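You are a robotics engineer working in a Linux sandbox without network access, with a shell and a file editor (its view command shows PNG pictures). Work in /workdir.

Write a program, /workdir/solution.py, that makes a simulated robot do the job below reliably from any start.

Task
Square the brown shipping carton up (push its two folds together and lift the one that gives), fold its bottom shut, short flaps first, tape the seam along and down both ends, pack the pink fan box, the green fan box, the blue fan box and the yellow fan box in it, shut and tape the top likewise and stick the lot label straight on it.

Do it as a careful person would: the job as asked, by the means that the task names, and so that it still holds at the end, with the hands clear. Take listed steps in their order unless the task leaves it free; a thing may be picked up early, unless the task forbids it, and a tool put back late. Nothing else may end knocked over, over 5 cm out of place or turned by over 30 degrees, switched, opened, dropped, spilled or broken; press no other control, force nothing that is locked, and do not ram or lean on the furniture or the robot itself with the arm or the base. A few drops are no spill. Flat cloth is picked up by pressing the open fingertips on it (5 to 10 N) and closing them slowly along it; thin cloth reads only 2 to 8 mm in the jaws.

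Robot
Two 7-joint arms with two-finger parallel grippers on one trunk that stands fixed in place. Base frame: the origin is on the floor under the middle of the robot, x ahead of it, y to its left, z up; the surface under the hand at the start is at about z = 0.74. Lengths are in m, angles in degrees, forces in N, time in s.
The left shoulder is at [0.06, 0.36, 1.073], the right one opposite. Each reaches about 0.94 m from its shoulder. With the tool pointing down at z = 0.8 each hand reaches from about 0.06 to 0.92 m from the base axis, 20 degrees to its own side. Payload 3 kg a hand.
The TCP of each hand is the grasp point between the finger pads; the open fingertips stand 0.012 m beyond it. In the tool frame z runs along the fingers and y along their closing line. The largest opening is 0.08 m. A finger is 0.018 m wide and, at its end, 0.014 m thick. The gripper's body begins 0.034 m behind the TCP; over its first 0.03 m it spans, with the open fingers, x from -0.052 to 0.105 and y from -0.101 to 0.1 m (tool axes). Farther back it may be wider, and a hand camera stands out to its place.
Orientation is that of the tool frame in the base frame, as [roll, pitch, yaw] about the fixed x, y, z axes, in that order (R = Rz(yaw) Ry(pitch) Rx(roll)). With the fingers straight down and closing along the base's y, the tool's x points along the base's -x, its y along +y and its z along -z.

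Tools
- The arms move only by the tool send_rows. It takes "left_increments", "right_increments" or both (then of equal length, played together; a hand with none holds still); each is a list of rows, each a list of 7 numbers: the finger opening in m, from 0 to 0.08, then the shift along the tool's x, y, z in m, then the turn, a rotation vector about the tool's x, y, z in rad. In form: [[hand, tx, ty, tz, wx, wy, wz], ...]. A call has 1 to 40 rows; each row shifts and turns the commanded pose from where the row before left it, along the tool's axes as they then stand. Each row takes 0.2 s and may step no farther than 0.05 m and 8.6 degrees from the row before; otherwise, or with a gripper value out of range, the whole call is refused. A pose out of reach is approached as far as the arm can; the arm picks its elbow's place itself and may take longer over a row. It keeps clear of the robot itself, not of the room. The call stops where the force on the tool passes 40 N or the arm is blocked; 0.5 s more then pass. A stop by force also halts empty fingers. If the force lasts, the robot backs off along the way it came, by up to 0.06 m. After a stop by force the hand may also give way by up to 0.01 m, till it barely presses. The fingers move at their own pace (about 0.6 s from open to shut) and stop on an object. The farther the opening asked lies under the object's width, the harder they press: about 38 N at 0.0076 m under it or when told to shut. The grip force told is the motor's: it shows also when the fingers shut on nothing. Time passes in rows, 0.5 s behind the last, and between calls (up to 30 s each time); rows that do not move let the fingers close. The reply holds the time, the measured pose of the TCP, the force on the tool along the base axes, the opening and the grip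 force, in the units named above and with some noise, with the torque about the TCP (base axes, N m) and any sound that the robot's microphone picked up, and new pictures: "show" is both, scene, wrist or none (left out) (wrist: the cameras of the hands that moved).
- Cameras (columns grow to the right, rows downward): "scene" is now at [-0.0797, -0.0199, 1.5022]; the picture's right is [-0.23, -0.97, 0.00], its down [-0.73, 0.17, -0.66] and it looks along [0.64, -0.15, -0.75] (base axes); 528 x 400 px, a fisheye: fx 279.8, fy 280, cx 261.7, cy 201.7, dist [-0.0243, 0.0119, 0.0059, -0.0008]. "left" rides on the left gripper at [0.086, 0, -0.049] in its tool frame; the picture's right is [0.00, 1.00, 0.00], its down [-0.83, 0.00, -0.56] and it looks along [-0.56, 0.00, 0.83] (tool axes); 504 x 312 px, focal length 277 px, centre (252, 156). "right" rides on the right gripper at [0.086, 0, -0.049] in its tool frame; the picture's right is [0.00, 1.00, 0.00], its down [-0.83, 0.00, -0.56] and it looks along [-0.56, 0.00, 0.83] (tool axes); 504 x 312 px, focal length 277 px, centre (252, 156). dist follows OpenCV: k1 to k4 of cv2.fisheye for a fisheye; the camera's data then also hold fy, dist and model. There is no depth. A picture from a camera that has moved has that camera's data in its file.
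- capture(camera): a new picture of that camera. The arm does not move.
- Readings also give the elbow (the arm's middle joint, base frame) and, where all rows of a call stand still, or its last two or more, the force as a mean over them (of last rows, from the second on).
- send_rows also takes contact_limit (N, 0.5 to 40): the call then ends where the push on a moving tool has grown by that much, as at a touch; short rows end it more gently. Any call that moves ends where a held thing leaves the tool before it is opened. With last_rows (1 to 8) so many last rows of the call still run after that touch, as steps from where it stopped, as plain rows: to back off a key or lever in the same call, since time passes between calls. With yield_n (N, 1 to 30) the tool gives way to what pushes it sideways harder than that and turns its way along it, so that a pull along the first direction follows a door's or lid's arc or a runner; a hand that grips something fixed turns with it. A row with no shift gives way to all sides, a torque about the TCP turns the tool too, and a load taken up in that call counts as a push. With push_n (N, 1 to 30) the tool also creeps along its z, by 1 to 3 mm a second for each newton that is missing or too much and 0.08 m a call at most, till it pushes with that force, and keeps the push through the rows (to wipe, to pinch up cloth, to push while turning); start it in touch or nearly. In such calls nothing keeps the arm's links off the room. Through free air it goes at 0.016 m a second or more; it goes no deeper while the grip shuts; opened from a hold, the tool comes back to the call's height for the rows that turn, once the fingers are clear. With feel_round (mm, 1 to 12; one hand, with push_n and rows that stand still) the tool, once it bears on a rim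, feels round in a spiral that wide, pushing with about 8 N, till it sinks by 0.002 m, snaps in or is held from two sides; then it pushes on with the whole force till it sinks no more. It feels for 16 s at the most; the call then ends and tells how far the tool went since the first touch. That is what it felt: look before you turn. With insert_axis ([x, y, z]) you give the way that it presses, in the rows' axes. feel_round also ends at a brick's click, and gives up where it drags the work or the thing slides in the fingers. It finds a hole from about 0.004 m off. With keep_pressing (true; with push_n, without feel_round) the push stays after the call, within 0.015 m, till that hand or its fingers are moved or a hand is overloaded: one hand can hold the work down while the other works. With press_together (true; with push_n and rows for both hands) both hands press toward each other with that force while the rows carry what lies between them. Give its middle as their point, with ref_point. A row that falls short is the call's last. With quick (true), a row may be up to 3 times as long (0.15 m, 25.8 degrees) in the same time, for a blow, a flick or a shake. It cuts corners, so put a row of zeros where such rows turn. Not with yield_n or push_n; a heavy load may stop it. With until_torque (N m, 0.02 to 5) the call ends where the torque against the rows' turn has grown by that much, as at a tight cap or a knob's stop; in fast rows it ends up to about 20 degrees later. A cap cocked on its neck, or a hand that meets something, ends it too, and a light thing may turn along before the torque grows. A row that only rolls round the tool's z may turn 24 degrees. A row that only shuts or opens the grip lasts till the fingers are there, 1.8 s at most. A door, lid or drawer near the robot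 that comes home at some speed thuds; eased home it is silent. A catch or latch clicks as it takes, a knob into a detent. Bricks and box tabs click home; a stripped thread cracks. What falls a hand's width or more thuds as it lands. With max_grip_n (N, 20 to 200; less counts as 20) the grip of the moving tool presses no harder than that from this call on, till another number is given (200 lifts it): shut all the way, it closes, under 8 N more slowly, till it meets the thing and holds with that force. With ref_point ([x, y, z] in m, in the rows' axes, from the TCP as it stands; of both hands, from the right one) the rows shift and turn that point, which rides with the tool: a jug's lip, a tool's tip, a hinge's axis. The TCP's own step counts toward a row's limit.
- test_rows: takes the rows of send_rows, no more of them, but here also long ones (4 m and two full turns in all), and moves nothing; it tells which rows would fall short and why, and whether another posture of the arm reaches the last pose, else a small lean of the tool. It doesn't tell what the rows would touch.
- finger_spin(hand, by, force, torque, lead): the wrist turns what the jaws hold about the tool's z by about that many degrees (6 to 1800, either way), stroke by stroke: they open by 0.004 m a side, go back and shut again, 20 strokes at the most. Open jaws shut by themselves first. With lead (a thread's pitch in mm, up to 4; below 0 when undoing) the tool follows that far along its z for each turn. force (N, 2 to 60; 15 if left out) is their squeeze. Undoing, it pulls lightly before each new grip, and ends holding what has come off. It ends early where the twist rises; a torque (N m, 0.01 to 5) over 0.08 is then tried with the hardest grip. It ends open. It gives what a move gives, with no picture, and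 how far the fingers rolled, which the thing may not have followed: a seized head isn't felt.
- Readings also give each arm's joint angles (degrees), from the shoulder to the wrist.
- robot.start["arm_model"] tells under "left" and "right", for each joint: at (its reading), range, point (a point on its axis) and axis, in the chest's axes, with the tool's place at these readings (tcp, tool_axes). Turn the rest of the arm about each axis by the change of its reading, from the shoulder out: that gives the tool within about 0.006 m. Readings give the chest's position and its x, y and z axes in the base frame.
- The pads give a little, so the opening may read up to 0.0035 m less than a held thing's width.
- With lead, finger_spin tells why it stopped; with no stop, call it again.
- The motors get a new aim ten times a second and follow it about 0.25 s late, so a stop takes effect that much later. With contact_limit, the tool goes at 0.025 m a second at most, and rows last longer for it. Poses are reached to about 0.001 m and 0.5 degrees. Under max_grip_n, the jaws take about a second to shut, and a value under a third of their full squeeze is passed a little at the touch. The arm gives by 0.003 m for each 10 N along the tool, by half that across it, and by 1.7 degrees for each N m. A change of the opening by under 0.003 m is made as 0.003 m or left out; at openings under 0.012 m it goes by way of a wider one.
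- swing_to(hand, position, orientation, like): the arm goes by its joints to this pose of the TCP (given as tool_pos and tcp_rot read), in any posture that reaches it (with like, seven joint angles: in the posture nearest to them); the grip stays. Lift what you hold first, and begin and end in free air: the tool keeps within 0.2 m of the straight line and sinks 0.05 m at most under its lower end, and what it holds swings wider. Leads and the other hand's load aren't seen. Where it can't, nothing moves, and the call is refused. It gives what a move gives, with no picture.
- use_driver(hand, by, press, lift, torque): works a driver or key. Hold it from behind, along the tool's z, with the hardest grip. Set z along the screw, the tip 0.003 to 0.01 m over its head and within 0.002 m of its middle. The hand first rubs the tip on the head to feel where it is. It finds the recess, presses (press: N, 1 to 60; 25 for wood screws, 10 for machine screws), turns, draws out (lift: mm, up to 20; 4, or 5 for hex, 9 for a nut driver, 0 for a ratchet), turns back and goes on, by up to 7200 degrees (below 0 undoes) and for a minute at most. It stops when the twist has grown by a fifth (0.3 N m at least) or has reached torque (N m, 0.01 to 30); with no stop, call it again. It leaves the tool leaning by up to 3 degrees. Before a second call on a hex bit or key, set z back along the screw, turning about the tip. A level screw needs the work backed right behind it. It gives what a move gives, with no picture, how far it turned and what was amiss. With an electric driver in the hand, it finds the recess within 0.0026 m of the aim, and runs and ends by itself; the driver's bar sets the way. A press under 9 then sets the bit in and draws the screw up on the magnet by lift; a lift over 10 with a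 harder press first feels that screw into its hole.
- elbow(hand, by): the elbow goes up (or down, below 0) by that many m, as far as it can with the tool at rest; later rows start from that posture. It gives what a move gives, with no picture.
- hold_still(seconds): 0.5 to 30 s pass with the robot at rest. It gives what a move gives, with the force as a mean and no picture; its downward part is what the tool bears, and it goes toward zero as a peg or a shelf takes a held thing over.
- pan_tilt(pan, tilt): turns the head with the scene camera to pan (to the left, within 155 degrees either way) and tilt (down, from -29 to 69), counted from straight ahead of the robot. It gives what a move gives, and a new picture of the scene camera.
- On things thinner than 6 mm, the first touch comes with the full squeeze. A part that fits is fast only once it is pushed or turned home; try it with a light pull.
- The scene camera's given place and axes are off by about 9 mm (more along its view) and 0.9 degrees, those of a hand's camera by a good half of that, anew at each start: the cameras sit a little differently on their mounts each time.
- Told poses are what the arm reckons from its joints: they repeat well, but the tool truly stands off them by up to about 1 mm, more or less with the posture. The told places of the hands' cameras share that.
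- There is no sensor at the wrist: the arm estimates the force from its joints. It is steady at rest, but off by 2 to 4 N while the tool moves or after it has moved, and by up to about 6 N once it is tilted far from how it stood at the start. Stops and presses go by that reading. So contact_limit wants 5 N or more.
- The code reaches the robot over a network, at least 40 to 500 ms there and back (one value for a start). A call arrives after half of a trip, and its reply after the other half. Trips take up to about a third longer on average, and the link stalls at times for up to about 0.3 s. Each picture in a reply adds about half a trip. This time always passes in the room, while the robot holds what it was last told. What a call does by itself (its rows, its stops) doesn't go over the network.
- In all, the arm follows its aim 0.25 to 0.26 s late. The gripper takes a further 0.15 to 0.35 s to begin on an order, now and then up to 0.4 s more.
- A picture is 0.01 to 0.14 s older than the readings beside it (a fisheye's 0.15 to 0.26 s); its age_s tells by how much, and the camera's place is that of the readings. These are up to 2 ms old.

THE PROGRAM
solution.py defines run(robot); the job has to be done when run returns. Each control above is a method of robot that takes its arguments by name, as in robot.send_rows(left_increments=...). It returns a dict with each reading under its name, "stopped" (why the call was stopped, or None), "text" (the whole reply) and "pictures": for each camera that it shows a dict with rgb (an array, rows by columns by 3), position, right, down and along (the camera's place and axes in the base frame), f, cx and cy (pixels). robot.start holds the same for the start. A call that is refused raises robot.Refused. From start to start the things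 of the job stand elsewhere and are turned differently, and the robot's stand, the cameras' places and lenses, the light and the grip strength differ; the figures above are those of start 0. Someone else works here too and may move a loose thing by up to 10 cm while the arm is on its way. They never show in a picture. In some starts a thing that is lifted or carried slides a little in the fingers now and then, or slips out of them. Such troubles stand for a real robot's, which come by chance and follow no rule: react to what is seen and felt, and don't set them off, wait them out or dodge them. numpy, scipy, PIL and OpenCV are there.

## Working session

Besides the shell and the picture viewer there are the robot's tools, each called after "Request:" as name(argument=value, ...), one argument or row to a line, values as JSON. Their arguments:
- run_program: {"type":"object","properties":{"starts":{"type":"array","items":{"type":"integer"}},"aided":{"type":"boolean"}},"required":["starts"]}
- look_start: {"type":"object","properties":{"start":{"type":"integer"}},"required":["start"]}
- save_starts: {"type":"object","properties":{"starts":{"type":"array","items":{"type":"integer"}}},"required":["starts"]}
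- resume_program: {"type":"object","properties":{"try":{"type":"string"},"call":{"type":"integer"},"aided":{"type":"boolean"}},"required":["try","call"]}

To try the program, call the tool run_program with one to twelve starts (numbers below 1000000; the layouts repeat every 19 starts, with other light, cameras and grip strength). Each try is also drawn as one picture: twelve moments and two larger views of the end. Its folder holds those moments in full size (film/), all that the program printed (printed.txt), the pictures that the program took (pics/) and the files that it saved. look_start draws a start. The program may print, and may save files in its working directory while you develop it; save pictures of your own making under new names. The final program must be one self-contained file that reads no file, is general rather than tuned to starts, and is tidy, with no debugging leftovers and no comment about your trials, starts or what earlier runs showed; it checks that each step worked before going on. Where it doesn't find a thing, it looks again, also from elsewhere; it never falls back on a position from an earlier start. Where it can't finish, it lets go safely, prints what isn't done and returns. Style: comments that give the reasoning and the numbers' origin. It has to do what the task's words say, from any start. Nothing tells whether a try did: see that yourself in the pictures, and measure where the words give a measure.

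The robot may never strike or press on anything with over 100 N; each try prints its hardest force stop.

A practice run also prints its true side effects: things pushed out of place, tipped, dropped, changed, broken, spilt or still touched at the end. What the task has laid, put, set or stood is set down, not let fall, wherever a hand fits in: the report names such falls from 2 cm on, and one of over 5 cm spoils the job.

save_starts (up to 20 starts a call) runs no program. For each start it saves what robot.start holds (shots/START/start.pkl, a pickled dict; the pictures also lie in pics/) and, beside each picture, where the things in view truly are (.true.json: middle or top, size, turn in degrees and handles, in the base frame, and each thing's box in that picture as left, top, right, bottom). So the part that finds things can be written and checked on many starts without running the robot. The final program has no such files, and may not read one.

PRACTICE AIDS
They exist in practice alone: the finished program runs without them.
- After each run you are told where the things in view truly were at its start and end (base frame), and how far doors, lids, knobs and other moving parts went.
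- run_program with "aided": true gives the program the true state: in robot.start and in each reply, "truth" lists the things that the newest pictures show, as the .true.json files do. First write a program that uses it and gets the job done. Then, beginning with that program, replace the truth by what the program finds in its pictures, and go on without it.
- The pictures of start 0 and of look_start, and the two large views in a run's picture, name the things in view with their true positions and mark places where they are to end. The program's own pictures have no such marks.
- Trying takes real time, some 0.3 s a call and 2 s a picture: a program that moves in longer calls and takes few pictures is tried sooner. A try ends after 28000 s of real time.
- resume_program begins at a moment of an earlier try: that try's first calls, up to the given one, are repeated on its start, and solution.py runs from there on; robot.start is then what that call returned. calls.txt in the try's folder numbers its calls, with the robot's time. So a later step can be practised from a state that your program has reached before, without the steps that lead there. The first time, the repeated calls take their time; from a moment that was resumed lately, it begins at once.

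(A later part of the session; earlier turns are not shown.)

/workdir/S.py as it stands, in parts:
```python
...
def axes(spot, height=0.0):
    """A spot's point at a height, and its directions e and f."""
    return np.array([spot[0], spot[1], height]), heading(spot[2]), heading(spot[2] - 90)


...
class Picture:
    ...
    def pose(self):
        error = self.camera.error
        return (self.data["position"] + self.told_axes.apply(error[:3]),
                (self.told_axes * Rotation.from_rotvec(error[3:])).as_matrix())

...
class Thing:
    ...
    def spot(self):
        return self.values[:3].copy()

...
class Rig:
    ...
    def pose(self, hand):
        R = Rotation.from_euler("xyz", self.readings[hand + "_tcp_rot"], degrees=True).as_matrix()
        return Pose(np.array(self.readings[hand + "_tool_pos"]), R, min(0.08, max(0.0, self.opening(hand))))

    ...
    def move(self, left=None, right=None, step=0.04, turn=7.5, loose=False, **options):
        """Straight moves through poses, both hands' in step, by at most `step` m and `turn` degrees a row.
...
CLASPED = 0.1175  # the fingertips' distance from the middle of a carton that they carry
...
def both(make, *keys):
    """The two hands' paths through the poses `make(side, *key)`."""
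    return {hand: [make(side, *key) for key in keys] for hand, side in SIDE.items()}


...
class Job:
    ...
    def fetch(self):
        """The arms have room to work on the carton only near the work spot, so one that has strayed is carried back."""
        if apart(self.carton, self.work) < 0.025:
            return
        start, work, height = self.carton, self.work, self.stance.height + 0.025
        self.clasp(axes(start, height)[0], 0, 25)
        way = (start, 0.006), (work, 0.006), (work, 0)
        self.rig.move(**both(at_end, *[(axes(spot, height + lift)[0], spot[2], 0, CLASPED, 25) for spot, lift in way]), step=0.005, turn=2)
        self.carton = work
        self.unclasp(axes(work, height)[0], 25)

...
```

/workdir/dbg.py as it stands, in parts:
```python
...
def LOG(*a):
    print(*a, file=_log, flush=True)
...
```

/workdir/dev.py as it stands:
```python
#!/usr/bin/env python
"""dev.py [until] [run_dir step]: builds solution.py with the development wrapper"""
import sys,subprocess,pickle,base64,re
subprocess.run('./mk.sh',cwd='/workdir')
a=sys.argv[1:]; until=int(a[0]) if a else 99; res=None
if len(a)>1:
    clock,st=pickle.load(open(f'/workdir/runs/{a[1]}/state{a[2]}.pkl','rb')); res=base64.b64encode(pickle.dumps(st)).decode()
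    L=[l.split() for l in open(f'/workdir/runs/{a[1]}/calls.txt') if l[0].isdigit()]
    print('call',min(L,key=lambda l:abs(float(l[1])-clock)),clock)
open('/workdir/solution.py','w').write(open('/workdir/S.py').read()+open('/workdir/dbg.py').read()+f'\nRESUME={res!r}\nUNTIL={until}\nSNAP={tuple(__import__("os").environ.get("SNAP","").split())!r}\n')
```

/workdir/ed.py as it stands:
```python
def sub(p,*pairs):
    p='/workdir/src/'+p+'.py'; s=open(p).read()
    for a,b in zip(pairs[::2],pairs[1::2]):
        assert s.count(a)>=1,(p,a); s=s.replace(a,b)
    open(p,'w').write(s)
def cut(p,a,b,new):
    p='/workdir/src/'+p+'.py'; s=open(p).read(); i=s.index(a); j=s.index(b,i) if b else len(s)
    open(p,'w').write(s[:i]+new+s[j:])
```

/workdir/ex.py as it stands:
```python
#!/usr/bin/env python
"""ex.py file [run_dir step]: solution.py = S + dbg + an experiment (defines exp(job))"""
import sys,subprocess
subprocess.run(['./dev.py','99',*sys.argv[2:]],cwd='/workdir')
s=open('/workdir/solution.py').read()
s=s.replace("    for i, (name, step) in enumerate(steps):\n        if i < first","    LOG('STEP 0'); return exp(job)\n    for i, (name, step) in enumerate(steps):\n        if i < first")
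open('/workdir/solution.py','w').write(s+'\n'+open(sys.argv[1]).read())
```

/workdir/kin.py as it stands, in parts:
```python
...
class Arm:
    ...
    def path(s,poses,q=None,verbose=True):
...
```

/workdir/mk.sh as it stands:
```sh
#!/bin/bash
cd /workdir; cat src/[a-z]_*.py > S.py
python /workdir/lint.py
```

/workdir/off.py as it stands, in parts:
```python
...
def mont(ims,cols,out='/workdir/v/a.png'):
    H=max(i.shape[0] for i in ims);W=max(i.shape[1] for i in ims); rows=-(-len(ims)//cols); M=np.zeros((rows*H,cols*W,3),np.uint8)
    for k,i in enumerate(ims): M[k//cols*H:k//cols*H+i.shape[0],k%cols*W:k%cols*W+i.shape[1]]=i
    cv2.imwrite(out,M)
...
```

```bash
cd /workdir; cat > e104.py <<'EOF'
from ed import *
sub('g_job', '''        way = (start, 0.006), (work, 0.006), (work, 0)
        self.rig.move(**both(at_end, *[(axes(spot, height + lift)[0], spot[2], 0, CLASPED, 25) for spot, lift in way]), step=0.005, turn=2)
''', '''        for spot, lift, step in ((start, 0.03, 0.008), (work, 0.03, 0.008), (work, 0, 0.003)):
            self.rig.move(**both(at_end, (axes(spot, height + lift)[0], spot[2], 0, CLASPED, 25)), step=step, turn=2)
''')
EOF
python e104.py; cat > x70.py <<'EOF'
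def exp(job):
    work = job.work
    job.work = work + [0.04, -0.03, -12]; job.fetch(); LOG('VARIANT fetched', job.carton, job.work)
    job.work = work; job.fetch(); LOG('VARIANT fetched', job.carton, job.work)
EOF
SNAP="fetch" ./ex.py x70.py 101_start35 5
```

```text
call ['291', '622.4', 's', 'send_rows'] 622.4
```

Request:
resume_program(
  try="101_start35",
  call=291,
  aided=true,
)

```text
start 35: the program ran to its end; ended at 698 s after 52 calls; force stops 0; side effects: none; picture: runs/105_start35/film.png
truly, at the start (base frame, m): pink fan box middle [0.431, 0.01, 0.759], turned -11.0 degrees; brown shipping carton inside top [0.451, -0.217, 0.828], turned -4.0 degrees; green fan box middle [0.467, 0.1, 0.759], turned 6.0 degrees; blue fan box middle [0.566, 0.188, 0.759], turned -166.0 degrees; yellow fan box middle [0.808, 0.133, 0.759], turned -78.0 degrees; lot label middle [0.616, 0.032, 0.815], turned -78.0 degrees; brown shipping carton left wall middle [0.419, -0.17, 0.749], turned to 2.0 degrees (shut 90.0, open 0.0); brown shipping carton front bottom flap middle [0.448, -0.266, 0.742], turned to 0.0 degrees (shut 90.0, open 0.0); brown shipping carton left bottom flap middle [0.413, -0.26, 0.749], turned to 0.0 degrees (shut 90.0, open 0.0); brown shipping carton back wall middle [0.624, -0.184, 0.752], turned to 178.0 degrees (shut 90.0, open 0.0); brown shipping carton back bottom flap middle [0.617, -0.278, 0.752], turned to 0.0 degrees (shut 90.0, open 0.0); brown shipping carton front top flap middle [0.461, -0.079, 0.742], turned to 0.0 degrees (shut 90.0, open 0.0); brown shipping carton left top flap middle [0.426, -0.08, 0.749], turned to 0.0 degrees (shut 90.0, open 0.0); brown shipping carton back top flap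 middle [0.63, -0.091, 0.752], turned to 0.0 degrees (shut 90.0, open 0.0); label feeder middle [0.642, 0.037, 0.777], turned -78.0 degrees; leaflet middle [0.839, -0.327, 0.873], turned -98.0 degrees
truly, at the end (base frame, m): brown shipping carton middle [0.343, -0.2, 0.876], turned -88.0 degrees; pink fan box middle [0.598, 0.319, 0.759], turned 0.0 degrees; brown shipping carton inside top [0.429, -0.196, 0.921], turned -88.0 degrees; green fan box middle [0.422, 0.259, 0.759], turned 0.0 degrees; blue fan box middle [0.566, 0.188, 0.759], turned -166.0 degrees; yellow fan box middle [0.808, 0.133, 0.759], turned -78.0 degrees; lot label middle [0.616, 0.032, 0.815], turned -78.0 degrees; brown shipping carton left bottom flap middle [0.425, -0.121, 0.922], turned to 91.4 degrees (shut 90.0, open 0.0); brown shipping carton right bottom flap middle [0.434, -0.278, 0.922], turned to 91.5 degrees (shut 90.0, open 0.0); brown shipping carton front bottom flap middle [0.374, -0.199, 0.957], turned to 46.5 degrees (shut 90.0, open 0.0); brown shipping carton back bottom flap middle [0.485, -0.201, 0.957], turned to 47.0 degrees (shut 90.0, open 0.0); brown shipping carton left wall middle [0.425, -0.078, 0.876], turned to 87.7 degrees (shut 90.0, open 0.0); brown shipping carton right wall middle [0.434, -0.321, 0.876], turned to 87.7 degrees (shut 90.0, open 0.0); brown shipping carton back wall middle [0.516, -0.2, 0.876], turned to 92.3 degrees (shut 90.0, open 0.0); brown shipping carton left top flap middle [0.425, -0.078, 0.787], turned to 0.2 degrees (shut 90.0, open 0.0); brown shipping carton right top flap middle [0.434, -0.321, 0.787], turned to -0.0 degrees (shut 90.0, open 0.0)
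truly, parts that move: brown shipping carton left wall turns from 90 (shut) to 0 (open) degrees: 2 at the start, 2 to 89.6 on the way, 87.7 at the end; brown shipping carton front bottom flap turns from 90 (shut) to 0 (open) degrees: 0 at the start, 0 to 46.6 on the way, 46.5 at the end; brown shipping carton left bottom flap turns from 90 (shut) to 0 (open) degrees: 0 at the start, 0 to 91.5 on the way, 91.4 at the end; brown shipping carton back wall turns from 90 (shut) to 0 (open) degrees: 178 at the start, 90.4 to 178 on the way, 92.3 at the end; brown shipping carton back bottom flap turns from 90 (shut) to 0 (open) degrees: 0 at the start, 0 to 47.2 on the way, 47 at the end; brown shipping carton front top flap turns from 90 (shut) to 0 (open) degrees: 0 at the start, -0.5 to 1.3 on the way, -0.5 at the end; brown shipping carton left top flap turns from 90 (shut) to 0 (open) degrees: 0 at the start, 0 to 0.3 on the way, 0.2 at the end; brown shipping carton back top flap turns from 90 (shut) to 0 (open) degrees: 0 at the start, 0 to 0 on the way, 0 at the end
```

```bash
cd /workdir; grep "VARIANT\|SNAP\|clasp\|fetch\|SHORT" runs/105_start35/log.txt | sed 's/send_ //; s/run>//; s/ J\[[^]]*\]//g' | grep -v "fly:\|glide" | cut -c1-130; python - <<'EOF'
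import glob,cv2,sys
sys.path.insert(0,'/workdir')
from off import mont
F=sorted(glob.glob('/workdir/runs/105_start35/s0*.png'))
mont([cv2.resize(cv2.imread(f)[90:290,170:420],None,fx=1.2,fy=1.2) for f in F[:16]],4)
EOF
```

```text
  635.4 fetch>clasp:1702 L [ 0.429 -0.053  0.908] F[0 4 1] o0.020 R [ 0.43  -0.344  0.907] F[-1 -1  0] o0.020   
     SNAP [0.343, -0.2, 0.876] -90.0 bbf=47 fbf=47
  637.2 fetch>clasp:1704 L [ 0.43  -0.06   0.906] F[ 1 16  0] o0.020 R [ 0.431 -0.336  0.909] F[  0 -14  -1] o0.020   
     SNAP [0.348, -0.198, 0.876] -88.0 bbf=47 fbf=47
  639.0 exp>fetch:1742 L [ 0.43  -0.061  0.936] F[ 0 15 -3] o0.020 R [ 0.431 -0.336  0.938] F[  1 -12  -3] o0.020   
     SNAP [0.346, -0.2, 0.891] -87.0 bbf=47 fbf=47
  641.9 exp>fetch:1742 L [ 0.495 -0.094  0.936] F[ 4 14 -1] o0.020 R [ 0.44  -0.363  0.938] F[ -3 -10  -1] o0.020   
     SNAP [0.385, -0.213, 0.893] -99.0 bbf=47 fbf=47
  644.8 exp>fetch:1742 L [ 0.495 -0.093  0.908] F[ 3 13  0] o0.020 R [ 0.439 -0.363  0.908] F[ -3 -12   1] o0.020   
     SNAP [0.385, -0.211, 0.877] -100.0 bbf=47 fbf=46
  646.5 fetch>unclasp:1709 L [ 0.495 -0.087  0.908] F[1 2 0] o0.020 R [ 0.438 -0.37   0.908] F[0 2 0] o0.020   
     SNAP [0.385, -0.211, 0.876] -100.0 bbf=47 fbf=46
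  648.2 fetch>unclasp:1710 L [ 0.502 -0.058  1.006] F[1 2 0] o0.020 R [ 0.432 -0.4    1.006] F[-1  1 -1] o0.020   
     SNAP [0.385, -0.211, 0.876] -100.0 bbf=47 fbf=46
  649.8 fetch>unclasp:1711 L [ 0.509 -0.019  1.108] F[ 1  2 -1] o0.020 R [ 0.423 -0.439  1.107] F[ 0  0 -1] o0.020   
     SNAP [0.385, -0.211, 0.876] -100.0 bbf=47 fbf=46
VARIANT fetched [ 0.4702 -0.2301 80.5296] [ 0.468 -0.23  78.   ]
  673.6 fetch>clasp:1702 L [ 0.493 -0.086  0.908] F[2 4 0] o0.021 R [ 0.446 -0.373  0.907] F[ 0  0 -1] o0.020   
     SNAP [0.385, -0.211, 0.876] -100.0 bbf=47 fbf=46
  675.6 fetch>clasp:1704 L [ 0.493 -0.093  0.907] F[ 3 14 -1] o0.021 R [ 0.448 -0.365  0.909] F[ -2 -13  -1] o0.020   
     SNAP [0.388, -0.215, 0.876] -97.0 bbf=47 fbf=46
  677.3 exp>fetch:1742 L [ 0.493 -0.093  0.937] F[ 2 13 -2] o0.021 R [ 0.448 -0.365  0.937] F[ -2 -11  -1] o0.020   
     SNAP [0.387, -0.216, 0.892] -97.0 bbf=47 fbf=46
  680.1 exp>fetch:1742 L [ 0.428 -0.062  0.936] F[ 1 12 -2] o0.021 R [ 0.428 -0.337  0.938] F[ -1 -12  -1] o0.020   
     SNAP [0.342, -0.201, 0.892] -87.0 bbf=47 fbf=46
  683.0 exp>fetch:1742 L [ 0.428 -0.062  0.906] F[ 0 16  0] o0.021 R [ 0.429 -0.338  0.909] F[  0 -13   0] o0.020   
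     SNAP [0.343, -0.199, 0.877] -88.0 bbf=47 fbf=46
  684.7 fetch>unclasp:1709 L [ 0.426 -0.055  0.908] F[0 2 0] o0.021 R [ 0.428 -0.343  0.908] F[0 2 0] o0.020   
     SNAP [0.343, -0.2, 0.876] -88.0 bbf=47 fbf=46
  686.4 fetch>unclasp:1710 L [ 0.426 -0.024  1.006] F[ 2  1 -2] o0.021 R [ 0.427 -0.374  1.006] F[ 0  0 -2] o0.020   
     SNAP [0.343, -0.2, 0.876] -88.0 bbf=47 fbf=46
  688.0 fetch>unclasp:1711 L [0.425 0.015 1.108] F[0 1 0] o0.021 R [ 0.427 -0.414  1.107] F[0 1 0] o0.020   
     SNAP [0.343, -0.2, 0.876] -88.0 bbf=47 fbf=46
VARIANT fetched [ 0.4294 -0.1993 92.4189] [ 0.428 -0.2   90.   ]
```

```bash
cd /workdir; cat > e104.py <<'EOF'
from ed import *
sub('g_job', '''        for spot, lift, step in ((start, 0.03, 0.008), (work, 0.03, 0.008), (work, 0, 0.003)):
''', '''        for spot, lift, step in ((start, 0.03, 0.008), (work, 0.03, 0.008), (work, 0, 0.003)):  # it sags by half of the lift
''')
EOF
python e104.py; ./dev.py; cat > st.sh <<'EOF'
#!/bin/bash
# st.sh run: one line a start, and the troubles
for r in runs/$1_*; do
  echo "== $r G$(grep -o ' G[0-9]* ' $r/log.txt | tr -d ' G' | sort -n | tail -1) steps: $(grep '^STEP' $r/log.txt | awk '{for(i=1;i<=NF;i++) if($i=="cpu"){printf "%s:%d ", $2, $(i-1)}}')"
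  grep -h "LETGO\|TROUBLE\|ODD\|REFUSED\|thud\|crack\|left the tool" $r/log.txt | sed 's/ J\[[^]]*\]//g; s/<run_path>\.//; s/run_path>\.//; s/(the readings.*)//; s/send_ //; s/the commanded pose.*)//' | uniq -c | cut -c5-${2:-190}
done
EOF
chmod +x st.sh
```

```text
(no output)
```

Request:
run_program(
  starts=[21,35,26,24,25,27,28,29],
  aided=true,
)

```text
start 21: the program ran to its end; ended at 287 s after 160 calls; force stops 1, the hardest at 40 N; side effects: none; picture: runs/106_start21/film.png
truly, at the start (base frame, m): brown shipping carton middle [0.7, -0.261, 0.742], turned -89.0 degrees; pink fan box middle [0.568, -0.053, 0.759], turned 172.0 degrees; brown shipping carton inside top [0.655, -0.262, 0.828], turned -89.0 degrees; green fan box middle [0.562, 0.035, 0.759], turned -10.0 degrees; blue fan box middle [0.627, 0.206, 0.759], turned -40.0 degrees; yellow fan box middle [0.84, 0.186, 0.759], turned -49.0 degrees; lot label middle [0.775, 0.002, 0.815], turned -65.0 degrees; label feeder middle [0.799, 0.013, 0.777], turned -65.0 degrees; brown shipping carton back bottom flap middle [0.61, -0.433, 0.752], turned to 0.0 degrees (shut 90.0, open 0.0); brown shipping carton front bottom flap middle [0.606, -0.263, 0.742], turned to 0.0 degrees (shut 90.0, open 0.0); brown shipping carton left bottom flap middle [0.609, -0.228, 0.749], turned to 0.0 degrees (shut 90.0, open 0.0); brown shipping carton back wall middle [0.704, -0.431, 0.752], turned to 178.0 degrees (shut 90.0, open 0.0); brown shipping carton left wall middle [0.699, -0.226, 0.749], turned to 2.0 degrees (shut 90.0, open 0.0); brown shipping carton back top flap middle [0.798, -0.429, 0.752], turned to 0.0 degrees (shut 90.0, open 0.0); brown shipping carton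 front top flap middle [0.794, -0.259, 0.742], turned to 0.0 degrees (shut 90.0, open 0.0); brown shipping carton left top flap middle [0.789, -0.224, 0.749], turned to 0.0 degrees (shut 90.0, open 0.0)
truly, at the end (base frame, m): brown shipping carton middle [0.649, -0.344, 0.742], turned -95.0 degrees; pink fan box middle [0.723, 0.29, 0.759], turned -180.0 degrees; brown shipping carton inside top [0.605, -0.341, 0.828], turned -95.0 degrees; green fan box middle [0.51, 0.138, 0.759], turned -90.0 degrees; blue fan box middle [0.627, 0.206, 0.759], turned -40.0 degrees; yellow fan box middle [0.84, 0.186, 0.759], turned -49.0 degrees; lot label middle [0.775, 0.002, 0.815], turned -65.0 degrees; brown shipping carton back bottom flap middle [0.545, -0.474, 0.845], turned to 0.2 degrees (shut 90.0, open 0.0); brown shipping carton right bottom flap middle [0.544, -0.526, 0.792], turned to 0.2 degrees (shut 90.0, open 0.0); brown shipping carton back wall middle [0.638, -0.481, 0.846], turned to 144.0 degrees (shut 90.0, open 0.0)
truly, parts that move: brown shipping carton back bottom flap turns from 90 (shut) to 0 (open) degrees: 0 at the start, 0 to 0.4 on the way, 0.2 at the end; brown shipping carton front bottom flap turns from 90 (shut) to 0 (open) degrees: 0 at the start, 0 to 0.4 on the way, 0.3 at the end; brown shipping carton left bottom flap turns from 90 (shut) to 0 (open) degrees: 0 at the start, -0.1 to 0 on the way, -0.1 at the end; brown shipping carton back wall turns from 90 (shut) to 0 (open) degrees: 178 at the start, 81.6 to 178 on the way, 144 at the end; brown shipping carton left wall turns from 90 (shut) to 0 (open) degrees: 2 at the start, 2 to 98.4 on the way, 36 at the end; brown shipping carton back top flap turns from 90 (shut) to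 0 (open) degrees: 0 at the start, 0 to 0.1 on the way, 0.1 at the end; brown shipping carton front top flap turns from 90 (shut) to 0 (open) degrees: 0 at the start, 0 to 0.1 on the way, 0.1 at the end; brown shipping carton left top flap turns from 90 (shut) to 0 (open) degrees: 0 at the start, 0 to 0 on the way, 0 at the end
Trying again because a move ended early (stopped in row 4 (right hand): the force on the tool passed its limit at 40 N (the readings are from after the stop); the commanded pose is now the measured one).
Trying again because the left arm cannot reach [ 0.65 -0.2   0.86].
Trying again because the left arm cannot reach [ 0.64 -0.2   0.86].
TROUBLE in 1 square the carton up : the left arm cannot reach [ 0.64 -0.2   0.86]

start 35: the program ran to its end; ended at 1039 s after 517 calls; force stops 0; side effects: none; picture: runs/106_start35/film.png
truly, at the start (base frame, m): pink fan box middle [0.431, 0.01, 0.759], turned -11.0 degrees; brown shipping carton inside top [0.451, -0.217, 0.828], turned -4.0 degrees; green fan box middle [0.467, 0.1, 0.759], turned 6.0 degrees; blue fan box middle [0.566, 0.188, 0.759], turned -166.0 degrees; yellow fan box middle [0.808, 0.133, 0.759], turned -78.0 degrees; lot label middle [0.616, 0.032, 0.815], turned -78.0 degrees; brown shipping carton left wall middle [0.419, -0.17, 0.749], turned to 2.0 degrees (shut 90.0, open 0.0); brown shipping carton front bottom flap middle [0.448, -0.266, 0.742], turned to 0.0 degrees (shut 90.0, open 0.0); brown shipping carton left bottom flap middle [0.413, -0.26, 0.749], turned to 0.0 degrees (shut 90.0, open 0.0); brown shipping carton back wall middle [0.624, -0.184, 0.752], turned to 178.0 degrees (shut 90.0, open 0.0); brown shipping carton back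 bottom flap middle [0.617, -0.278, 0.752], turned to 0.0 degrees (shut 90.0, open 0.0); brown shipping carton front top flap middle [0.461, -0.079, 0.742], turned to 0.0 degrees (shut 90.0, open 0.0); brown shipping carton left top flap middle [0.426, -0.08, 0.749], turned to 0.0 degrees (shut 90.0, open 0.0); brown shipping carton back top flap middle [0.63, -0.091, 0.752], turned to 0.0 degrees (shut 90.0, open 0.0); label feeder middle [0.642, 0.037, 0.777], turned -78.0 degrees; leaflet middle [0.839, -0.327, 0.873], turned -98.0 degrees
truly, at the end (base frame, m): brown shipping carton middle [0.519, -0.2, 0.792], turned -92.0 degrees; pink fan box middle [0.449, -0.24, 0.766], turned -1.0 degrees; green fan box middle [0.421, 0.262, 0.759], turned 0.0 degrees; blue fan box middle [0.566, 0.188, 0.759], turned -166.0 degrees; yellow fan box middle [0.808, 0.133, 0.759], turned -78.0 degrees; lot label middle [0.616, 0.032, 0.815], turned -78.0 degrees; brown shipping carton right top flap middle [0.429, -0.322, 0.882], turned to 0.0 degrees (shut 90.0, open 0.0); red tape gun middle [0.495, -0.547, 0.769], turned 9.0 degrees
truly, parts that move: brown shipping carton left wall turns from 90 (shut) to 0 (open) degrees: 2 at the start, 2 to 134 on the way, 88.1 at the end; brown shipping carton front bottom flap turns from 90 (shut) to 0 (open) degrees: 0 at the start, 0 to 90.3 on the way, 90.2 at the end; brown shipping carton left bottom flap turns from 90 (shut) to 0 (open) degrees: 0 at the start, 0 to 150.7 on the way, 90 at the end; brown shipping carton back wall turns from 90 (shut) to 0 (open) degrees: 178 at the start, 46 to 178 on the way, 91.9 at the end; brown shipping carton back bottom flap turns from 90 (shut) to 0 (open) degrees: 0 at the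 start, 0 to 90.4 on the way, 90.2 at the end; brown shipping carton front top flap turns from 90 (shut) to 0 (open) degrees: 0 at the start, 0 to 2.7 on the way, 0.5 at the end; brown shipping carton left top flap turns from 90 (shut) to 0 (open) degrees: 0 at the start, 0 to 1.3 on the way, 1.3 at the end; brown shipping carton back top flap turns from 90 (shut) to 0 (open) degrees: 0 at the start, 0 to 2 on the way, 1.4 at the end
Trying again because a move ended early (stopped in row 1 (left hand): the arm was blocked (forearm on something outside); the commanded pose is now the measured one).
Trying again because there is no room for sliding a fan box.
Trying again because there is no room for sliding a fan box.
TROUBLE in 8 pack the pink fan box : there is no room for sliding a fan box

start 26: the program ran to its end; ended at 483 s after 237 calls; force stops 1, the hardest at 48 N; side effects: pk gun is still touched; picture: runs/106_start26/film.png
truly, at the start (base frame, m): pink fan box middle [0.53, -0.119, 0.759], turned 0.0 degrees; brown shipping carton inside top [0.517, -0.312, 0.828], turned -83.0 degrees; green fan box middle [0.544, 0.019, 0.759], turned -157.0 degrees; blue fan box middle [0.561, 0.169, 0.759], turned -159.0 degrees; yellow fan box middle [0.765, 0.082, 0.759], turned -47.0 degrees; lot label middle [0.745, -0.101, 0.815], turned -64.0 degrees; brown shipping carton left bottom flap middle [0.468, -0.282, 0.749], turned to 0.0 degrees (shut 90.0, open 0.0); brown shipping carton front bottom flap middle [0.469, -0.318, 0.742], turned to 0.0 degrees (shut 90.0, open 0.0); brown shipping carton back bottom flap middle [0.488, -0.486, 0.752], turned to 0.0 degrees (shut 90.0, open 0.0); brown shipping carton left wall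 middle [0.558, -0.272, 0.749], turned to 2.0 degrees (shut 90.0, open 0.0); brown shipping carton back wall middle [0.582, -0.476, 0.752], turned to 178.0 degrees (shut 90.0, open 0.0); brown shipping carton left top flap middle [0.647, -0.261, 0.749], turned to 0.0 degrees (shut 90.0, open 0.0); brown shipping carton front top flap middle [0.655, -0.296, 0.742], turned to 0.0 degrees (shut 90.0, open 0.0); label feeder middle [0.768, -0.089, 0.777], turned -64.0 degrees; brown shipping carton back top flap middle [0.675, -0.465, 0.752], turned to 0.0 degrees (shut 90.0, open 0.0)
truly, at the end (base frame, m): brown shipping carton middle [0.437, -0.218, 0.876], turned -89.0 degrees; pink fan box middle [0.749, 0.23, 0.759], turned 0.0 degrees; brown shipping carton inside top [0.523, -0.217, 0.921], turned -89.0 degrees; green fan box middle [0.421, 0.049, 0.759], turned -89.0 degrees; blue fan box middle [0.561, 0.169, 0.759], turned -159.0 degrees; yellow fan box middle [0.765, 0.082, 0.759], turned -47.0 degrees; lot label middle [0.745, -0.101, 0.815], turned -64.0 degrees; brown shipping carton front bottom flap middle [0.465, -0.218, 0.96], turned to 40.8 degrees (shut 90.0, open 0.0); red tape gun middle [0.642, -0.04, 1.181], turned 72.0 degrees; brown shipping carton left bottom flap middle [0.52, -0.141, 0.923], turned to 89.9 degrees (shut 90.0, open 0.0); brown shipping carton left wall middle [0.521, -0.098, 0.876], turned to 87.7 degrees (shut 90.0, open 0.0); brown shipping carton back bottom flap middle [0.579, -0.222, 0.957], turned to 46.1 degrees (shut 90.0, open 0.0); brown shipping carton front top flap middle [0.437, -0.218, 0.783], turned to 0.7 degrees (shut 90.0, open 0.0); brown shipping carton right bottom flap middle [0.526, -0.299, 0.923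], turned to 90.4 degrees (shut 90.0, open 0.0); brown shipping carton left top flap middle [0.521, -0.098, 0.787], turned to 0.0 degrees (shut 90.0, open 0.0); brown shipping carton back wall middle [0.61, -0.222, 0.876], turned to 92.3 degrees (shut 90.0, open 0.0)
truly, parts that move: brown shipping carton left bottom flap turns from 90 (shut) to 0 (open) degrees: 0 at the start, 0 to 148.5 on the way, 89.9 at the end; brown shipping carton front bottom flap turns from 90 (shut) to 0 (open) degrees: 0 at the start, 0 to 79.4 on the way, 40.8 at the end; brown shipping carton back bottom flap turns from 90 (shut) to 0 (open) degrees: 0 at the start, 0 to 80.6 on the way, 46.1 at the end; brown shipping carton left wall turns from 90 (shut) to 0 (open) degrees: 2 at the start, 2 to 134.3 on the way, 87.7 at the end; brown shipping carton back wall turns from 90 (shut) to 0 (open) degrees: 178 at the start, 45.7 to 178 on the way, 92.3 at the end; brown shipping carton left top flap turns from 90 (shut) to 0 (open) degrees: 0 at the start, 0 to 0 on the way, 0 at the end; brown shipping carton front top flap turns from 90 (shut) to 0 (open) degrees: 0 at the start, 0 to 1.2 on the way, 0.7 at the end; brown shipping carton back top flap turns from 90 (shut) to 0 (open) degrees: 0 at the start, -0.2 to 1 on the way, 0.6 at the end
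TROUBLE in 5 tape the bottom : the right arm finds no way to [ 0.67 -0.68  1.3 ]

start 24: the program ran to its end; ended at 796 s after 399 calls; force stops 2, the hardest at 46 N; side effects: none; picture: runs/106_start24/film.png
truly, at the start (base frame, m): brown shipping carton middle [0.683, -0.137, 0.742], turned -107.0 degrees; pink fan box middle [0.56, 0.051, 0.759], turned -16.0 degrees; brown shipping carton inside top [0.64, -0.124, 0.828], turned -107.0 degrees; green fan box middle [0.669, 0.16, 0.759], turned 3.0 degrees; blue fan box middle [0.653, 0.298, 0.759], turned -6.0 degrees; yellow fan box middle [0.814, 0.331, 0.759], turned -134.0 degrees; lot label middle [0.814, 0.098, 0.815], turned -79.0 degrees; brown shipping carton back bottom flap middle [0.543, -0.272, 0.752], turned to 0.0 degrees (shut 90.0, open 0.0); brown shipping carton front bottom flap middle [0.593, -0.109, 0.742], turned to 0.0 degrees (shut 90.0, open 0.0); brown shipping carton back wall middle [0.632, -0.3, 0.752], turned to 178.0 degrees (shut 90.0, open 0.0); brown shipping carton left bottom flap middle [0.608, -0.077, 0.749], turned to 0.0 degrees (shut 90.0, open 0.0); brown shipping carton left wall middle [0.693, -0.104, 0.749], turned to 2.0 degrees (shut 90.0, open 0.0); brown shipping carton back top flap middle [0.722, -0.327, 0.752], turned to 0.0 degrees (shut 90.0, open 0.0); brown shipping carton front top flap middle [0.773, -0.165, 0.742], turned to 0.0 degrees (shut 90.0, open 0.0); brown shipping carton left top flap middle [0.779, -0.131, 0.749], turned to 0.0 degrees (shut 90.0, open 0.0)
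truly, at the end (base frame, m): brown shipping carton middle [0.495, -0.164, 0.876], turned -98.0 degrees; pink fan box middle [0.511, 0.08, 0.759], turned -90.0 degrees; green fan box middle [0.669, 0.16, 0.759], turned 3.0 degrees; blue fan box middle [0.653, 0.298, 0.759], turned -6.0 degrees; yellow fan box middle [0.814, 0.331, 0.759], turned -134.0 degrees; lot label middle [0.814, 0.098, 0.815], turned -79.0 degrees; brown shipping carton right wall middle [0.564, -0.3, 0.876], turned to 87.7 degrees (shut 90.0, open 0.0)
truly, parts that move: brown shipping carton back bottom flap turns from 90 (shut) to 0 (open) degrees: 0 at the start, 0 to 81 on the way, 47 at the end; brown shipping carton front bottom flap turns from 90 (shut) to 0 (open) degrees: 0 at the start, 0 to 79.4 on the way, 40.1 at the end; brown shipping carton back wall turns from 90 (shut) to 0 (open) degrees: 178 at the start, 45.7 to 178 on the way, 92.3 at the end; brown shipping carton left bottom flap turns from 90 (shut) to 0 (open) degrees: 0 at the start, 0 to 149.3 on the way, 90.4 at the end; brown shipping carton left wall turns from 90 (shut) to 0 (open) degrees: 2 at the start, 2 to 134.3 on the way, 87.7 at the end; brown shipping carton back top flap turns from 90 (shut) to 0 (open) degrees: 0 at the start, -0.2 to 1.7 on the way, 1.6 at the end; brown shipping carton front top flap turns from 90 (shut) to 0 (open) degrees: 0 at the start, -0.8 to 1.4 on the way, -0.8 at the end; brown shipping carton left top flap turns from 90 (shut) to 0 (open) degrees: 0 at the start, 0 to 0.1 on the way, 0.1 at the end
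Trying again because a move ended early (stopped in row 29 (left hand): the force on the tool passed its limit at 46 N (the readings are from after the stop); the commanded pose is now the measured one).
Trying again because a move ended early (stopped in row 29 (left hand): the force on the tool passed its limit at 45 N (the readings are from after the stop); the commanded pose is now the measured one).
Trying again because a move ended early (stopped in row 11 (right hand): the held thing left the tool; the commanded pose is now the measured one).
TROUBLE in 5 tape the bottom : the tape gun was not found

start 25: the program ran to its end; ended at 893 s after 418 calls; force stops 4, the hardest at 46 N; side effects: none; picture: runs/106_start25/film.png
truly, at the start (base frame, m): pink fan box middle [0.647, 0.043, 0.759], turned 21.0 degrees; brown shipping carton inside top [0.636, -0.197, 0.828], turned -61.0 degrees; green fan box middle [0.615, 0.167, 0.759], turned 146.0 degrees; blue fan box middle [0.621, 0.346, 0.759], turned 123.0 degrees; yellow fan box middle [0.858, 0.215, 0.759], turned -4.0 degrees; lot label middle [0.799, 0.08, 0.815], turned -115.0 degrees; brown shipping carton left bottom flap middle [0.579, -0.188, 0.749], turned to 0.0 degrees (shut 90.0, open 0.0); brown shipping carton left wall middle [0.657, -0.144, 0.749], turned to 2.0 degrees (shut 90.0, open 0.0); brown shipping carton front bottom flap middle [0.593, -0.221, 0.742], turned to 0.0 degrees (shut 90.0, open 0.0); brown shipping carton left top flap middle [0.736, -0.1, 0.749], turned to 0.0 degrees (shut 90.0, open 0.0); brown shipping carton front top flap middle [0.756, -0.129, 0.742], turned to 0.0 degrees (shut 90.0, open 0.0); brown shipping carton back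 bottom flap middle [0.676, -0.369, 0.752], turned to 0.0 degrees (shut 90.0, open 0.0); brown shipping carton back wall middle [0.758, -0.323, 0.752], turned to 178.0 degrees (shut 90.0, open 0.0); brown shipping carton back top flap middle [0.839, -0.277, 0.752], turned to 0.0 degrees (shut 90.0, open 0.0); label feeder middle [0.823, 0.069, 0.777], turned -115.0 degrees
truly, at the end (base frame, m): brown shipping carton middle [0.5, -0.2, 0.876], turned -81.0 degrees; pink fan box middle [0.813, 0.321, 0.759], turned 0.0 degrees; green fan box middle [0.615, 0.167, 0.759], turned 146.0 degrees; blue fan box middle [0.621, 0.346, 0.759], turned 123.0 degrees; yellow fan box middle [0.858, 0.215, 0.759], turned -4.0 degrees; lot label middle [0.799, 0.08, 0.815], turned -115.0 degrees
truly, parts that move: brown shipping carton left bottom flap turns from 90 (shut) to 0 (open) degrees: 0 at the start, 0 to 155.1 on the way, 93.5 at the end; brown shipping carton left wall turns from 90 (shut) to 0 (open) degrees: 2 at the start, 2 to 133.4 on the way, 87.7 at the end; brown shipping carton front bottom flap turns from 90 (shut) to 0 (open) degrees: 0 at the start, 0 to 80 on the way, 41.6 at the end; brown shipping carton left top flap turns from 90 (shut) to 0 (open) degrees: 0 at the start, 0 to 0 on the way, 0 at the end; brown shipping carton front top flap turns from 90 (shut) to 0 (open) degrees: 0 at the start, -0.6 to 1.9 on the way, 1 at the end; brown shipping carton back bottom flap turns from 90 (shut) to 0 (open) degrees: 0 at the start, 0 to 79.7 on the way, 46.2 at the end; brown shipping carton back wall turns from 90 (shut) to 0 (open) degrees: 178 at the start, 46.6 to 178 on the way, 92.3 at the end; brown shipping carton back top flap turns from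 90 (shut) to 0 (open) degrees: 0 at the start, 0 to 2.7 on the way, 1.8 at the end
Trying again because a move ended early (stopped in row 29 (left hand): the force on the tool passed its limit at 46 N (the readings are from after the stop); the commanded pose is now the measured one).
Trying again because a move ended early (stopped in row 29 (left hand): the force on the tool passed its limit at 46 N (the readings are from after the stop); the commanded pose is now the measured one).
Trying again because a move ended early (stopped in row 29 (left hand): the force on the tool passed its limit at 46 N (the readings are from after the stop); the commanded pose is now the measured one).
TROUBLE in 5 tape the bottom : a move ended early (stopped in row 29 (left hand): the force on the tool passed its limit at 44 N (the readings are from after the stop); the commanded pose is now the measured one)

start 27: the program ran to its end; ended at 1013 s after 439 calls; force stops 3, the hardest at 50 N; side effects: none; picture: runs/106_start27/film.png
truly, at the start (base frame, m): brown shipping carton middle [0.637, -0.301, 0.742], turned -75.0 degrees; pink fan box middle [0.654, -0.112, 0.759], turned -179.0 degrees; brown shipping carton inside top [0.594, -0.313, 0.828], turned -75.0 degrees; green fan box middle [0.506, -0.037, 0.759], turned -13.0 degrees; blue fan box middle [0.622, 0.087, 0.759], turned -164.0 degrees; yellow fan box middle [0.821, 0.072, 0.759], turned -160.0 degrees; lot label middle [0.786, -0.105, 0.815], turned -74.0 degrees; brown shipping carton left bottom flap middle [0.541, -0.29, 0.749], turned to 0.0 degrees (shut 90.0, open 0.0); brown shipping carton front bottom flap middle [0.546, -0.325, 0.742], turned to 0.0 degrees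 (shut 90.0, open 0.0); brown shipping carton left wall middle [0.628, -0.267, 0.749], turned to 2.0 degrees (shut 90.0, open 0.0); brown shipping carton back bottom flap middle [0.589, -0.489, 0.752], turned to 0.0 degrees (shut 90.0, open 0.0); brown shipping carton right bottom flap middle [0.601, -0.522, 0.745], turned to -0.0 degrees (shut 90.0, open 0.0); brown shipping carton back wall middle [0.68, -0.466, 0.752], turned to 178.0 degrees (shut 90.0, open 0.0); brown shipping carton left top flap middle [0.715, -0.245, 0.749], turned to 0.0 degrees (shut 90.0, open 0.0); label feeder middle [0.811, -0.097, 0.777], turned -74.0 degrees; brown shipping carton front top flap middle [0.728, -0.278, 0.742], turned to 0.0 degrees (shut 90.0, open 0.0)
truly, at the end (base frame, m): brown shipping carton middle [0.447, -0.2, 0.876], turned -93.0 degrees; pink fan box middle [0.657, 0.2, 0.759], turned -180.0 degrees; green fan box middle [0.48, 0.048, 0.759], turned -90.0 degrees; blue fan box middle [0.622, 0.087, 0.759], turned -164.0 degrees; yellow fan box middle [0.821, 0.072, 0.759], turned -160.0 degrees; lot label middle [0.786, -0.105, 0.815], turned -74.0 degrees; brown shipping carton right wall middle [0.528, -0.329, 0.876], turned to 87.7 degrees (shut 90.0, open 0.0); brown shipping carton right bottom flap middle [0.531, -0.286, 0.921], turned to 92.6 degrees (shut 90.0, open 0.0); brown shipping carton front bottom flap middle [0.477, -0.201, 0.958], turned to 44.4 degrees (shut 90.0, open 0.0)
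truly, parts that move: brown shipping carton left bottom flap turns from 90 (shut) to 0 (open) degrees: 0 at the start, 0 to 147.1 on the way, 89.3 at the end; brown shipping carton front bottom flap turns from 90 (shut) to 0 (open) degrees: 0 at the start, 0 to 90.3 on the way, 44.4 at the end; brown shipping carton left wall turns from 90 (shut) to 0 (open) degrees: 2 at the start, 2 to 134.4 on the way, 87.7 at the end; brown shipping carton back bottom flap turns from 90 (shut) to 0 (open) degrees: 0 at the start, 0 to 80.8 on the way, 47 at the end; brown shipping carton right bottom flap turns from 90 (shut) to 0 (open) degrees: -0 at the start, -0.1 to 153.1 on the way, 92.6 at the end; brown shipping carton back wall turns from 90 (shut) to 0 (open) degrees: 178 at the start, 45.6 to 178 on the way, 92.3 at the end; brown shipping carton left top flap turns from 90 (shut) to 0 (open) degrees: 0 at the start, 0 to 0 on the way, 0 at the end; brown shipping carton front top flap turns from 90 (shut) to 0 (open) degrees: 0 at the start, -0.6 to 8.4 on the way, 1 at the end
Trying again because a move ended early (stopped in row 29 (left hand): the force on the tool passed its limit at 47 N (the readings are from after the stop); the commanded pose is now the measured one).
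Trying again because a move ended early (stopped in row 29 (left hand): the force on the tool passed its limit at 47 N (the readings are from after the stop); the commanded pose is now the measured one).
Trying again because the carton is not where it was.
TROUBLE in 5 tape the bottom : a move ended early (stopped in row 29 (left hand): the force on the tool passed its limit at 50 N (the readings are from after the stop); the commanded pose is now the measured one)

start 28: the program ran to its end; ended at 1509 s after 674 calls; force stops 0; side effects: blue fan box was let fall 3 cm into its place; picture: runs/106_start28/film.png
truly, at the start (base frame, m): brown shipping carton middle [0.595, -0.135, 0.742], turned -90.0 degrees; pink fan box middle [0.56, 0.065, 0.759], turned 0.0 degrees; brown shipping carton inside top [0.55, -0.135, 0.828], turned -90.0 degrees; green fan box middle [0.56, 0.143, 0.759], turned 2.0 degrees; blue fan box middle [0.563, 0.295, 0.759], turned -121.0 degrees; yellow fan box middle [0.692, 0.221, 0.759], turned 57.0 degrees; lot label middle [0.745, 0.08, 0.815], turned -90.0 degrees; brown shipping carton back wall middle [0.595, -0.305, 0.752], turned to 178.0 degrees (shut 90.0, open 0.0); brown shipping carton back top flap middle [0.689, -0.305, 0.752], turned to 0.0 degrees (shut 90.0, open 0.0); brown shipping carton back bottom flap middle [0.501, -0.305, 0.752], turned to 0.0 degrees (shut 90.0, open 0.0); brown shipping carton front top flap middle [0.689, -0.135, 0.742], turned to 0.0 degrees (shut 90.0, open 0.0); brown shipping carton left wall middle [0.595, -0.1, 0.749], turned to 2.0 degrees (shut 90.0, open 0.0); brown shipping carton front bottom flap middle [0.501, -0.135, 0.742], turned to 0.0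 degrees (shut 90.0, open 0.0); brown shipping carton left top flap middle [0.685, -0.1, 0.749], turned to 0.0 degrees (shut 90.0, open 0.0); brown shipping carton left bottom flap middle [0.505, -0.1, 0.749], turned to 0.0 degrees (shut 90.0, open 0.0); red tape gun middle [0.639, -0.561, 0.769], turned 10.0 degrees
truly, at the end (base frame, m): brown shipping carton middle [0.622, -0.235, 0.792], turned -103.0 degrees; lot label middle [0.577, -0.232, 0.845], turned 168.0 degrees
truly, parts that move: brown shipping carton back wall turns from 90 (shut) to 0 (open) degrees: 178 at the start, 45.8 to 178 on the way, 92 at the end; brown shipping carton back top flap turns from 90 (shut) to 0 (open) degrees: 0 at the start, 0 to 90.3 on the way, 90.2 at the end; brown shipping carton back bottom flap turns from 90 (shut) to 0 (open) degrees: 0 at the start, 0 to 90.3 on the way, 90 at the end; brown shipping carton front top flap turns from 90 (shut) to 0 (open) degrees: 0 at the start, -0.3 to 90.3 on the way, 90.2 at the end; brown shipping carton left wall turns from 90 (shut) to 0 (open) degrees: 2 at the start, 2 to 134.2 on the way, 88 at the end; brown shipping carton front bottom flap turns from 90 (shut) to 0 (open) degrees: 0 at the start, 0 to 90.7 on the way, 90.1 at the end; brown shipping carton left top flap turns from 90 (shut) to 0 (open) degrees: 0 at the start, -0.1 to 92.5 on the way, 89.9 at the end; brown shipping carton left bottom flap turns from 90 (shut) to 0 (open) degrees: 0 at the start, 0 to 150.2 on the way, 89.7 at the end
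Trying again because the tape does not stick.
all steps done 1509.1

start 29: the program ran to its end; ended at 937 s after 397 calls; force stops 4, the hardest at 48 N; side effects: none; picture: runs/106_start29/film.png
truly, at the start (base frame, m): brown shipping carton middle [0.604, -0.265, 0.742], turned -100.0 degrees; pink fan box middle [0.534, -0.033, 0.759], turned 8.0 degrees; brown shipping carton inside top [0.56, -0.258, 0.828], turned -100.0 degrees; green fan box middle [0.661, 0.0, 0.759], turned -80.0 degrees; blue fan box middle [0.557, 0.18, 0.759], turned 121.0 degrees; yellow fan box middle [0.754, 0.171, 0.759], turned -128.0 degrees; lot label middle [0.773, -0.068, 0.815], turned -108.0 degrees; brown shipping carton left wall middle [0.609, -0.231, 0.749], turned to 2.0 degrees (shut 90.0, open 0.0); brown shipping carton back wall middle [0.575, -0.433, 0.752], turned to 178.0 degrees (shut 90.0, open 0.0); brown shipping carton front top flap middle [0.696, -0.281, 0.742], turned to 0.0 degrees (shut 90.0, open 0.0); brown shipping carton front bottom flap middle [0.511, -0.25, 0.742], turned to 0.0 degrees (shut 90.0, open 0.0); brown shipping carton left top flap middle [0.698, -0.245, 0.749], turned to 0.0 degrees (shut 90.0, open 0.0); brown shipping carton left bottom flap middle [0.521, -0.216, 0.749], turned to 0.0 degrees (shut 90.0, open 0.0); brown shipping carton back top flap middle [0.668, -0.448, 0.752], turned to 0.0 degrees (shut 90.0, open 0.0); brown shipping carton back bottom flap middle [0.483, -0.417, 0.752], turned to 0.0 degrees (shut 90.0, open 0.0); label feeder middle [0.798, -0.076, 0.777], turned -108.0 degrees
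truly, at the end (base frame, m): brown shipping carton middle [0.45, -0.207, 0.876], turned -91.0 degrees; pink fan box middle [0.659, 0.231, 0.759], turned 180.0 degrees; green fan box middle [0.512, 0.05, 0.759], turned 180.0 degrees; blue fan box middle [0.557, 0.18, 0.759], turned 121.0 degrees; yellow fan box middle [0.754, 0.171, 0.759], turned -128.0 degrees; lot label middle [0.773, -0.068, 0.815], turned -108.0 degrees; brown shipping carton right wall middle [0.535, -0.333, 0.876], turned to 87.7 degrees (shut 90.0, open 0.0); brown shipping carton right bottom flap middle [0.537, -0.29, 0.922], turned to 91.4 degrees (shut 90.0, open 0.0); brown shipping carton front bottom flap middle [0.479, -0.208, 0.959], turned to 41.7 degrees (shut 90.0, open 0.0)
truly, parts that move: brown shipping carton left wall turns from 90 (shut) to 0 (open) degrees: 2 at the start, 2 to 133.5 on the way, 87.7 at the end; brown shipping carton back wall turns from 90 (shut) to 0 (open) degrees: 178 at the start, 46.5 to 178 on the way, 92.3 at the end; brown shipping carton front top flap turns from 90 (shut) to 0 (open) degrees: 0 at the start, -1.2 to 1.7 on the way, 1.2 at the end; brown shipping carton front bottom flap turns from 90 (shut) to 0 (open) degrees: 0 at the start, 0 to 78.8 on the way, 41.7 at the end; brown shipping carton left top flap turns from 90 (shut) to 0 (open) degrees: 0 at the start, 0 to 0 on the way, -0 at the end; brown shipping carton left bottom flap turns from 90 (shut) to 0 (open) degrees: 0 at the start, 0 to 151 on the way, 91.1 at the end; brown shipping carton back top flap turns from 90 (shut) to 0 (open) degrees: 0 at the start, 0 to 1.6 on the way, 1.6 at the end; brown shipping carton back bottom flap turns from 90 (shut) to 0 (open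) degrees: 0 at the start, 0 to 79.8 on the way, 46.2 at the end
Trying again because a move ended early (stopped in row 29 (left hand): the force on the tool passed its limit at 47 N (the readings are from after the stop); the commanded pose is now the measured one).
Trying again because a move ended early (stopped in row 29 (left hand): the force on the tool passed its limit at 48 N (the readings are from after the stop); the commanded pose is now the measured one).
Trying again because a move ended early (stopped in row 29 (left hand): the force on the tool passed its limit at 47 N (the readings are from after the stop); the commanded pose is now the measured one).
TROUBLE in 5 tape the bottom : a move ended early (stopped in row 29 (left hand): the force on the tool passed its limit at 47 N (the readings are from after the stop); the commanded pose is now the measured one)
```

```bash
cd /workdir; ./st.sh 106
```

```text
== runs/106_start21 G18 steps: 0:0 1:47 
  1 LETGO Trouble: a move ended early (stopped in row 4 (right hand): the force on the tool passed its limit at 40 N  ['square_up:1663', 'raise_fold:1687', 'move:535']
  1 LETGO Trouble: the left arm cannot reach [ 0.65 -0.2   0.86] ['square_up:1663', 'raise_fold:1678', 'fly:1396']
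  2 LETGO Trouble: the left arm cannot reach [ 0.64 -0.2   0.86] ['square_up:1663', 'raise_fold:1678', 'fly:1396']
  1 TROUBLE the left arm cannot reach [ 0.64 -0.2   0.86]
== runs/106_start24 G27 steps: 0:0 1:48 2:196 3:252 4:297 5:340 
  1 LETGO Trouble: a move ended early (stopped in row 29 (left hand): the force on the tool passed its limit at 46 N  ['tape:1993', 'tape_from_left:1960', 'start_strip:1944']
  1   510.9 tape>pick_gun:1865 R [ 0.626 -0.614  0.832] F[-2  1  0] o0.009   STOP stopped in row 8 (right hand): the held thing left the tool; the commanded pose is now the measured one
  1 LETGO Trouble: a move ended early (stopped in row 29 (left hand): the force on the tool passed its limit at 45 N  ['tape:1993', 'tape_from_left:1960', 'start_strip:1944']
  1   689.6 tape>measure_hold:1875 R [ 0.573 -0.564  1.157] F[0 1 1] o0.000 thud  STOP stopped in row 11 (right hand): the held thing left the tool; the commanded pose is now the measure
  1 LETGO Dropped: a move ended early (stopped in row 11 (right hand): the held thing left the tool;  ['tape:1985', 'measure_hold:1875', 'move:535']
  1 LETGO Trouble: the tape gun was not found ['tape:1983', 'pick_gun:1856', 'sight_gun:1846']
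  1 TROUBLE the tape gun was not found
== runs/106_start25 G21 steps: 0:0 1:48 2:217 3:263 4:306 5:347 
  3 LETGO Trouble: a move ended early (stopped in row 29 (left hand): the force on the tool passed its limit at 46 N  ['tape:1993', 'tape_from_left:1960', 'start_strip:1944']
  1 LETGO Trouble: a move ended early (stopped in row 29 (left hand): the force on the tool passed its limit at 44 N  ['tape:1993', 'tape_from_left:1960', 'start_strip:1944']
  1 TROUBLE a move ended early (stopped in row 29 (left hand): the force on the tool passed its limit at 44 N 
== runs/106_start26 G31 steps: 0:0 1:49 2:279 3:325 4:369 5:411 
  1 LETGO Trouble: a move ended early (stopped in row 29 (left hand): the force on the tool passed its limit at 48 N  ['tape:1993', 'tape_from_left:1960', 'start_strip:1944']
  8   REFUSED swing_to the robot refused a call (it found no way there; nothing moved)
  1 TROUBLE the right arm finds no way to [ 0.67 -0.68  1.3 ]
== runs/106_start27 G37 steps: 0:0 1:54 2:284 3:334 4:380 5:424 
  2 LETGO Trouble: a move ended early (stopped in row 29 (left hand): the force on the tool passed its limit at 47 N  ['tape:1993', 'tape_from_left:1960', 'start_strip:1944']
  1 LETGO Trouble: the carton is not where it was ['tape:1993', 'tape_from_left:1960', 'start_strip:1944']
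  1 LETGO Trouble: a move ended early (stopped in row 29 (left hand): the force on the tool passed its limit at 50 N  ['tape:1993', 'tape_from_left:1960', 'start_strip:1944']
  1 TROUBLE a move ended early (stopped in row 29 (left hand): the force on the tool passed its limit at 50 N 
== runs/106_start28 G40 steps: 0:0 1:50 2:189 3:236 4:280 5:323 6:689 7:736 8:784 9:855 10:923 11:991 12:1050 13:1098 14:1147 15:1379 16:1503 
  1 LETGO Trouble: the tape does not stick ['tape:1993', 'tape_from_left:1960', 'start_strip:1954']
== runs/106_start29 G27 steps: 0:0 1:54 2:202 3:254 4:299 5:344 
  1 LETGO Trouble: a move ended early (stopped in row 29 (left hand): the force on the tool passed its limit at 47 N  ['tape:1993', 'tape_from_left:1960', 'start_strip:1944']
  1 LETGO Trouble: a move ended early (stopped in row 29 (left hand): the force on the tool passed its limit at 48 N  ['tape:1993', 'tape_from_left:1960', 'start_strip:1944']
  2 LETGO Trouble: a move ended early (stopped in row 29 (left hand): the force on the tool passed its limit at 47 N  ['tape:1993', 'tape_from_left:1960', 'start_strip:1944']
  1 TROUBLE a move ended early (stopped in row 29 (left hand): the force on the tool passed its limit at 47 N 
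== runs/106_start35 G40 steps: 0:0 1:51 2:365 3:411 4:455 5:498 6:722 7:769 8:817 
  1 LETGO Trouble: a move ended early (stopped in row 1 (left hand): the arm was blocked (forearm on something outside);  ['pack:2018', 'lay_in:2045', 'grip:539']
  3 LETGO NoRoom: there is no room for sliding a fan box ['pack:2020', 'move_box:1600', 'slide_box:1583']
  1 TROUBLE there is no room for sliding a fan box
```

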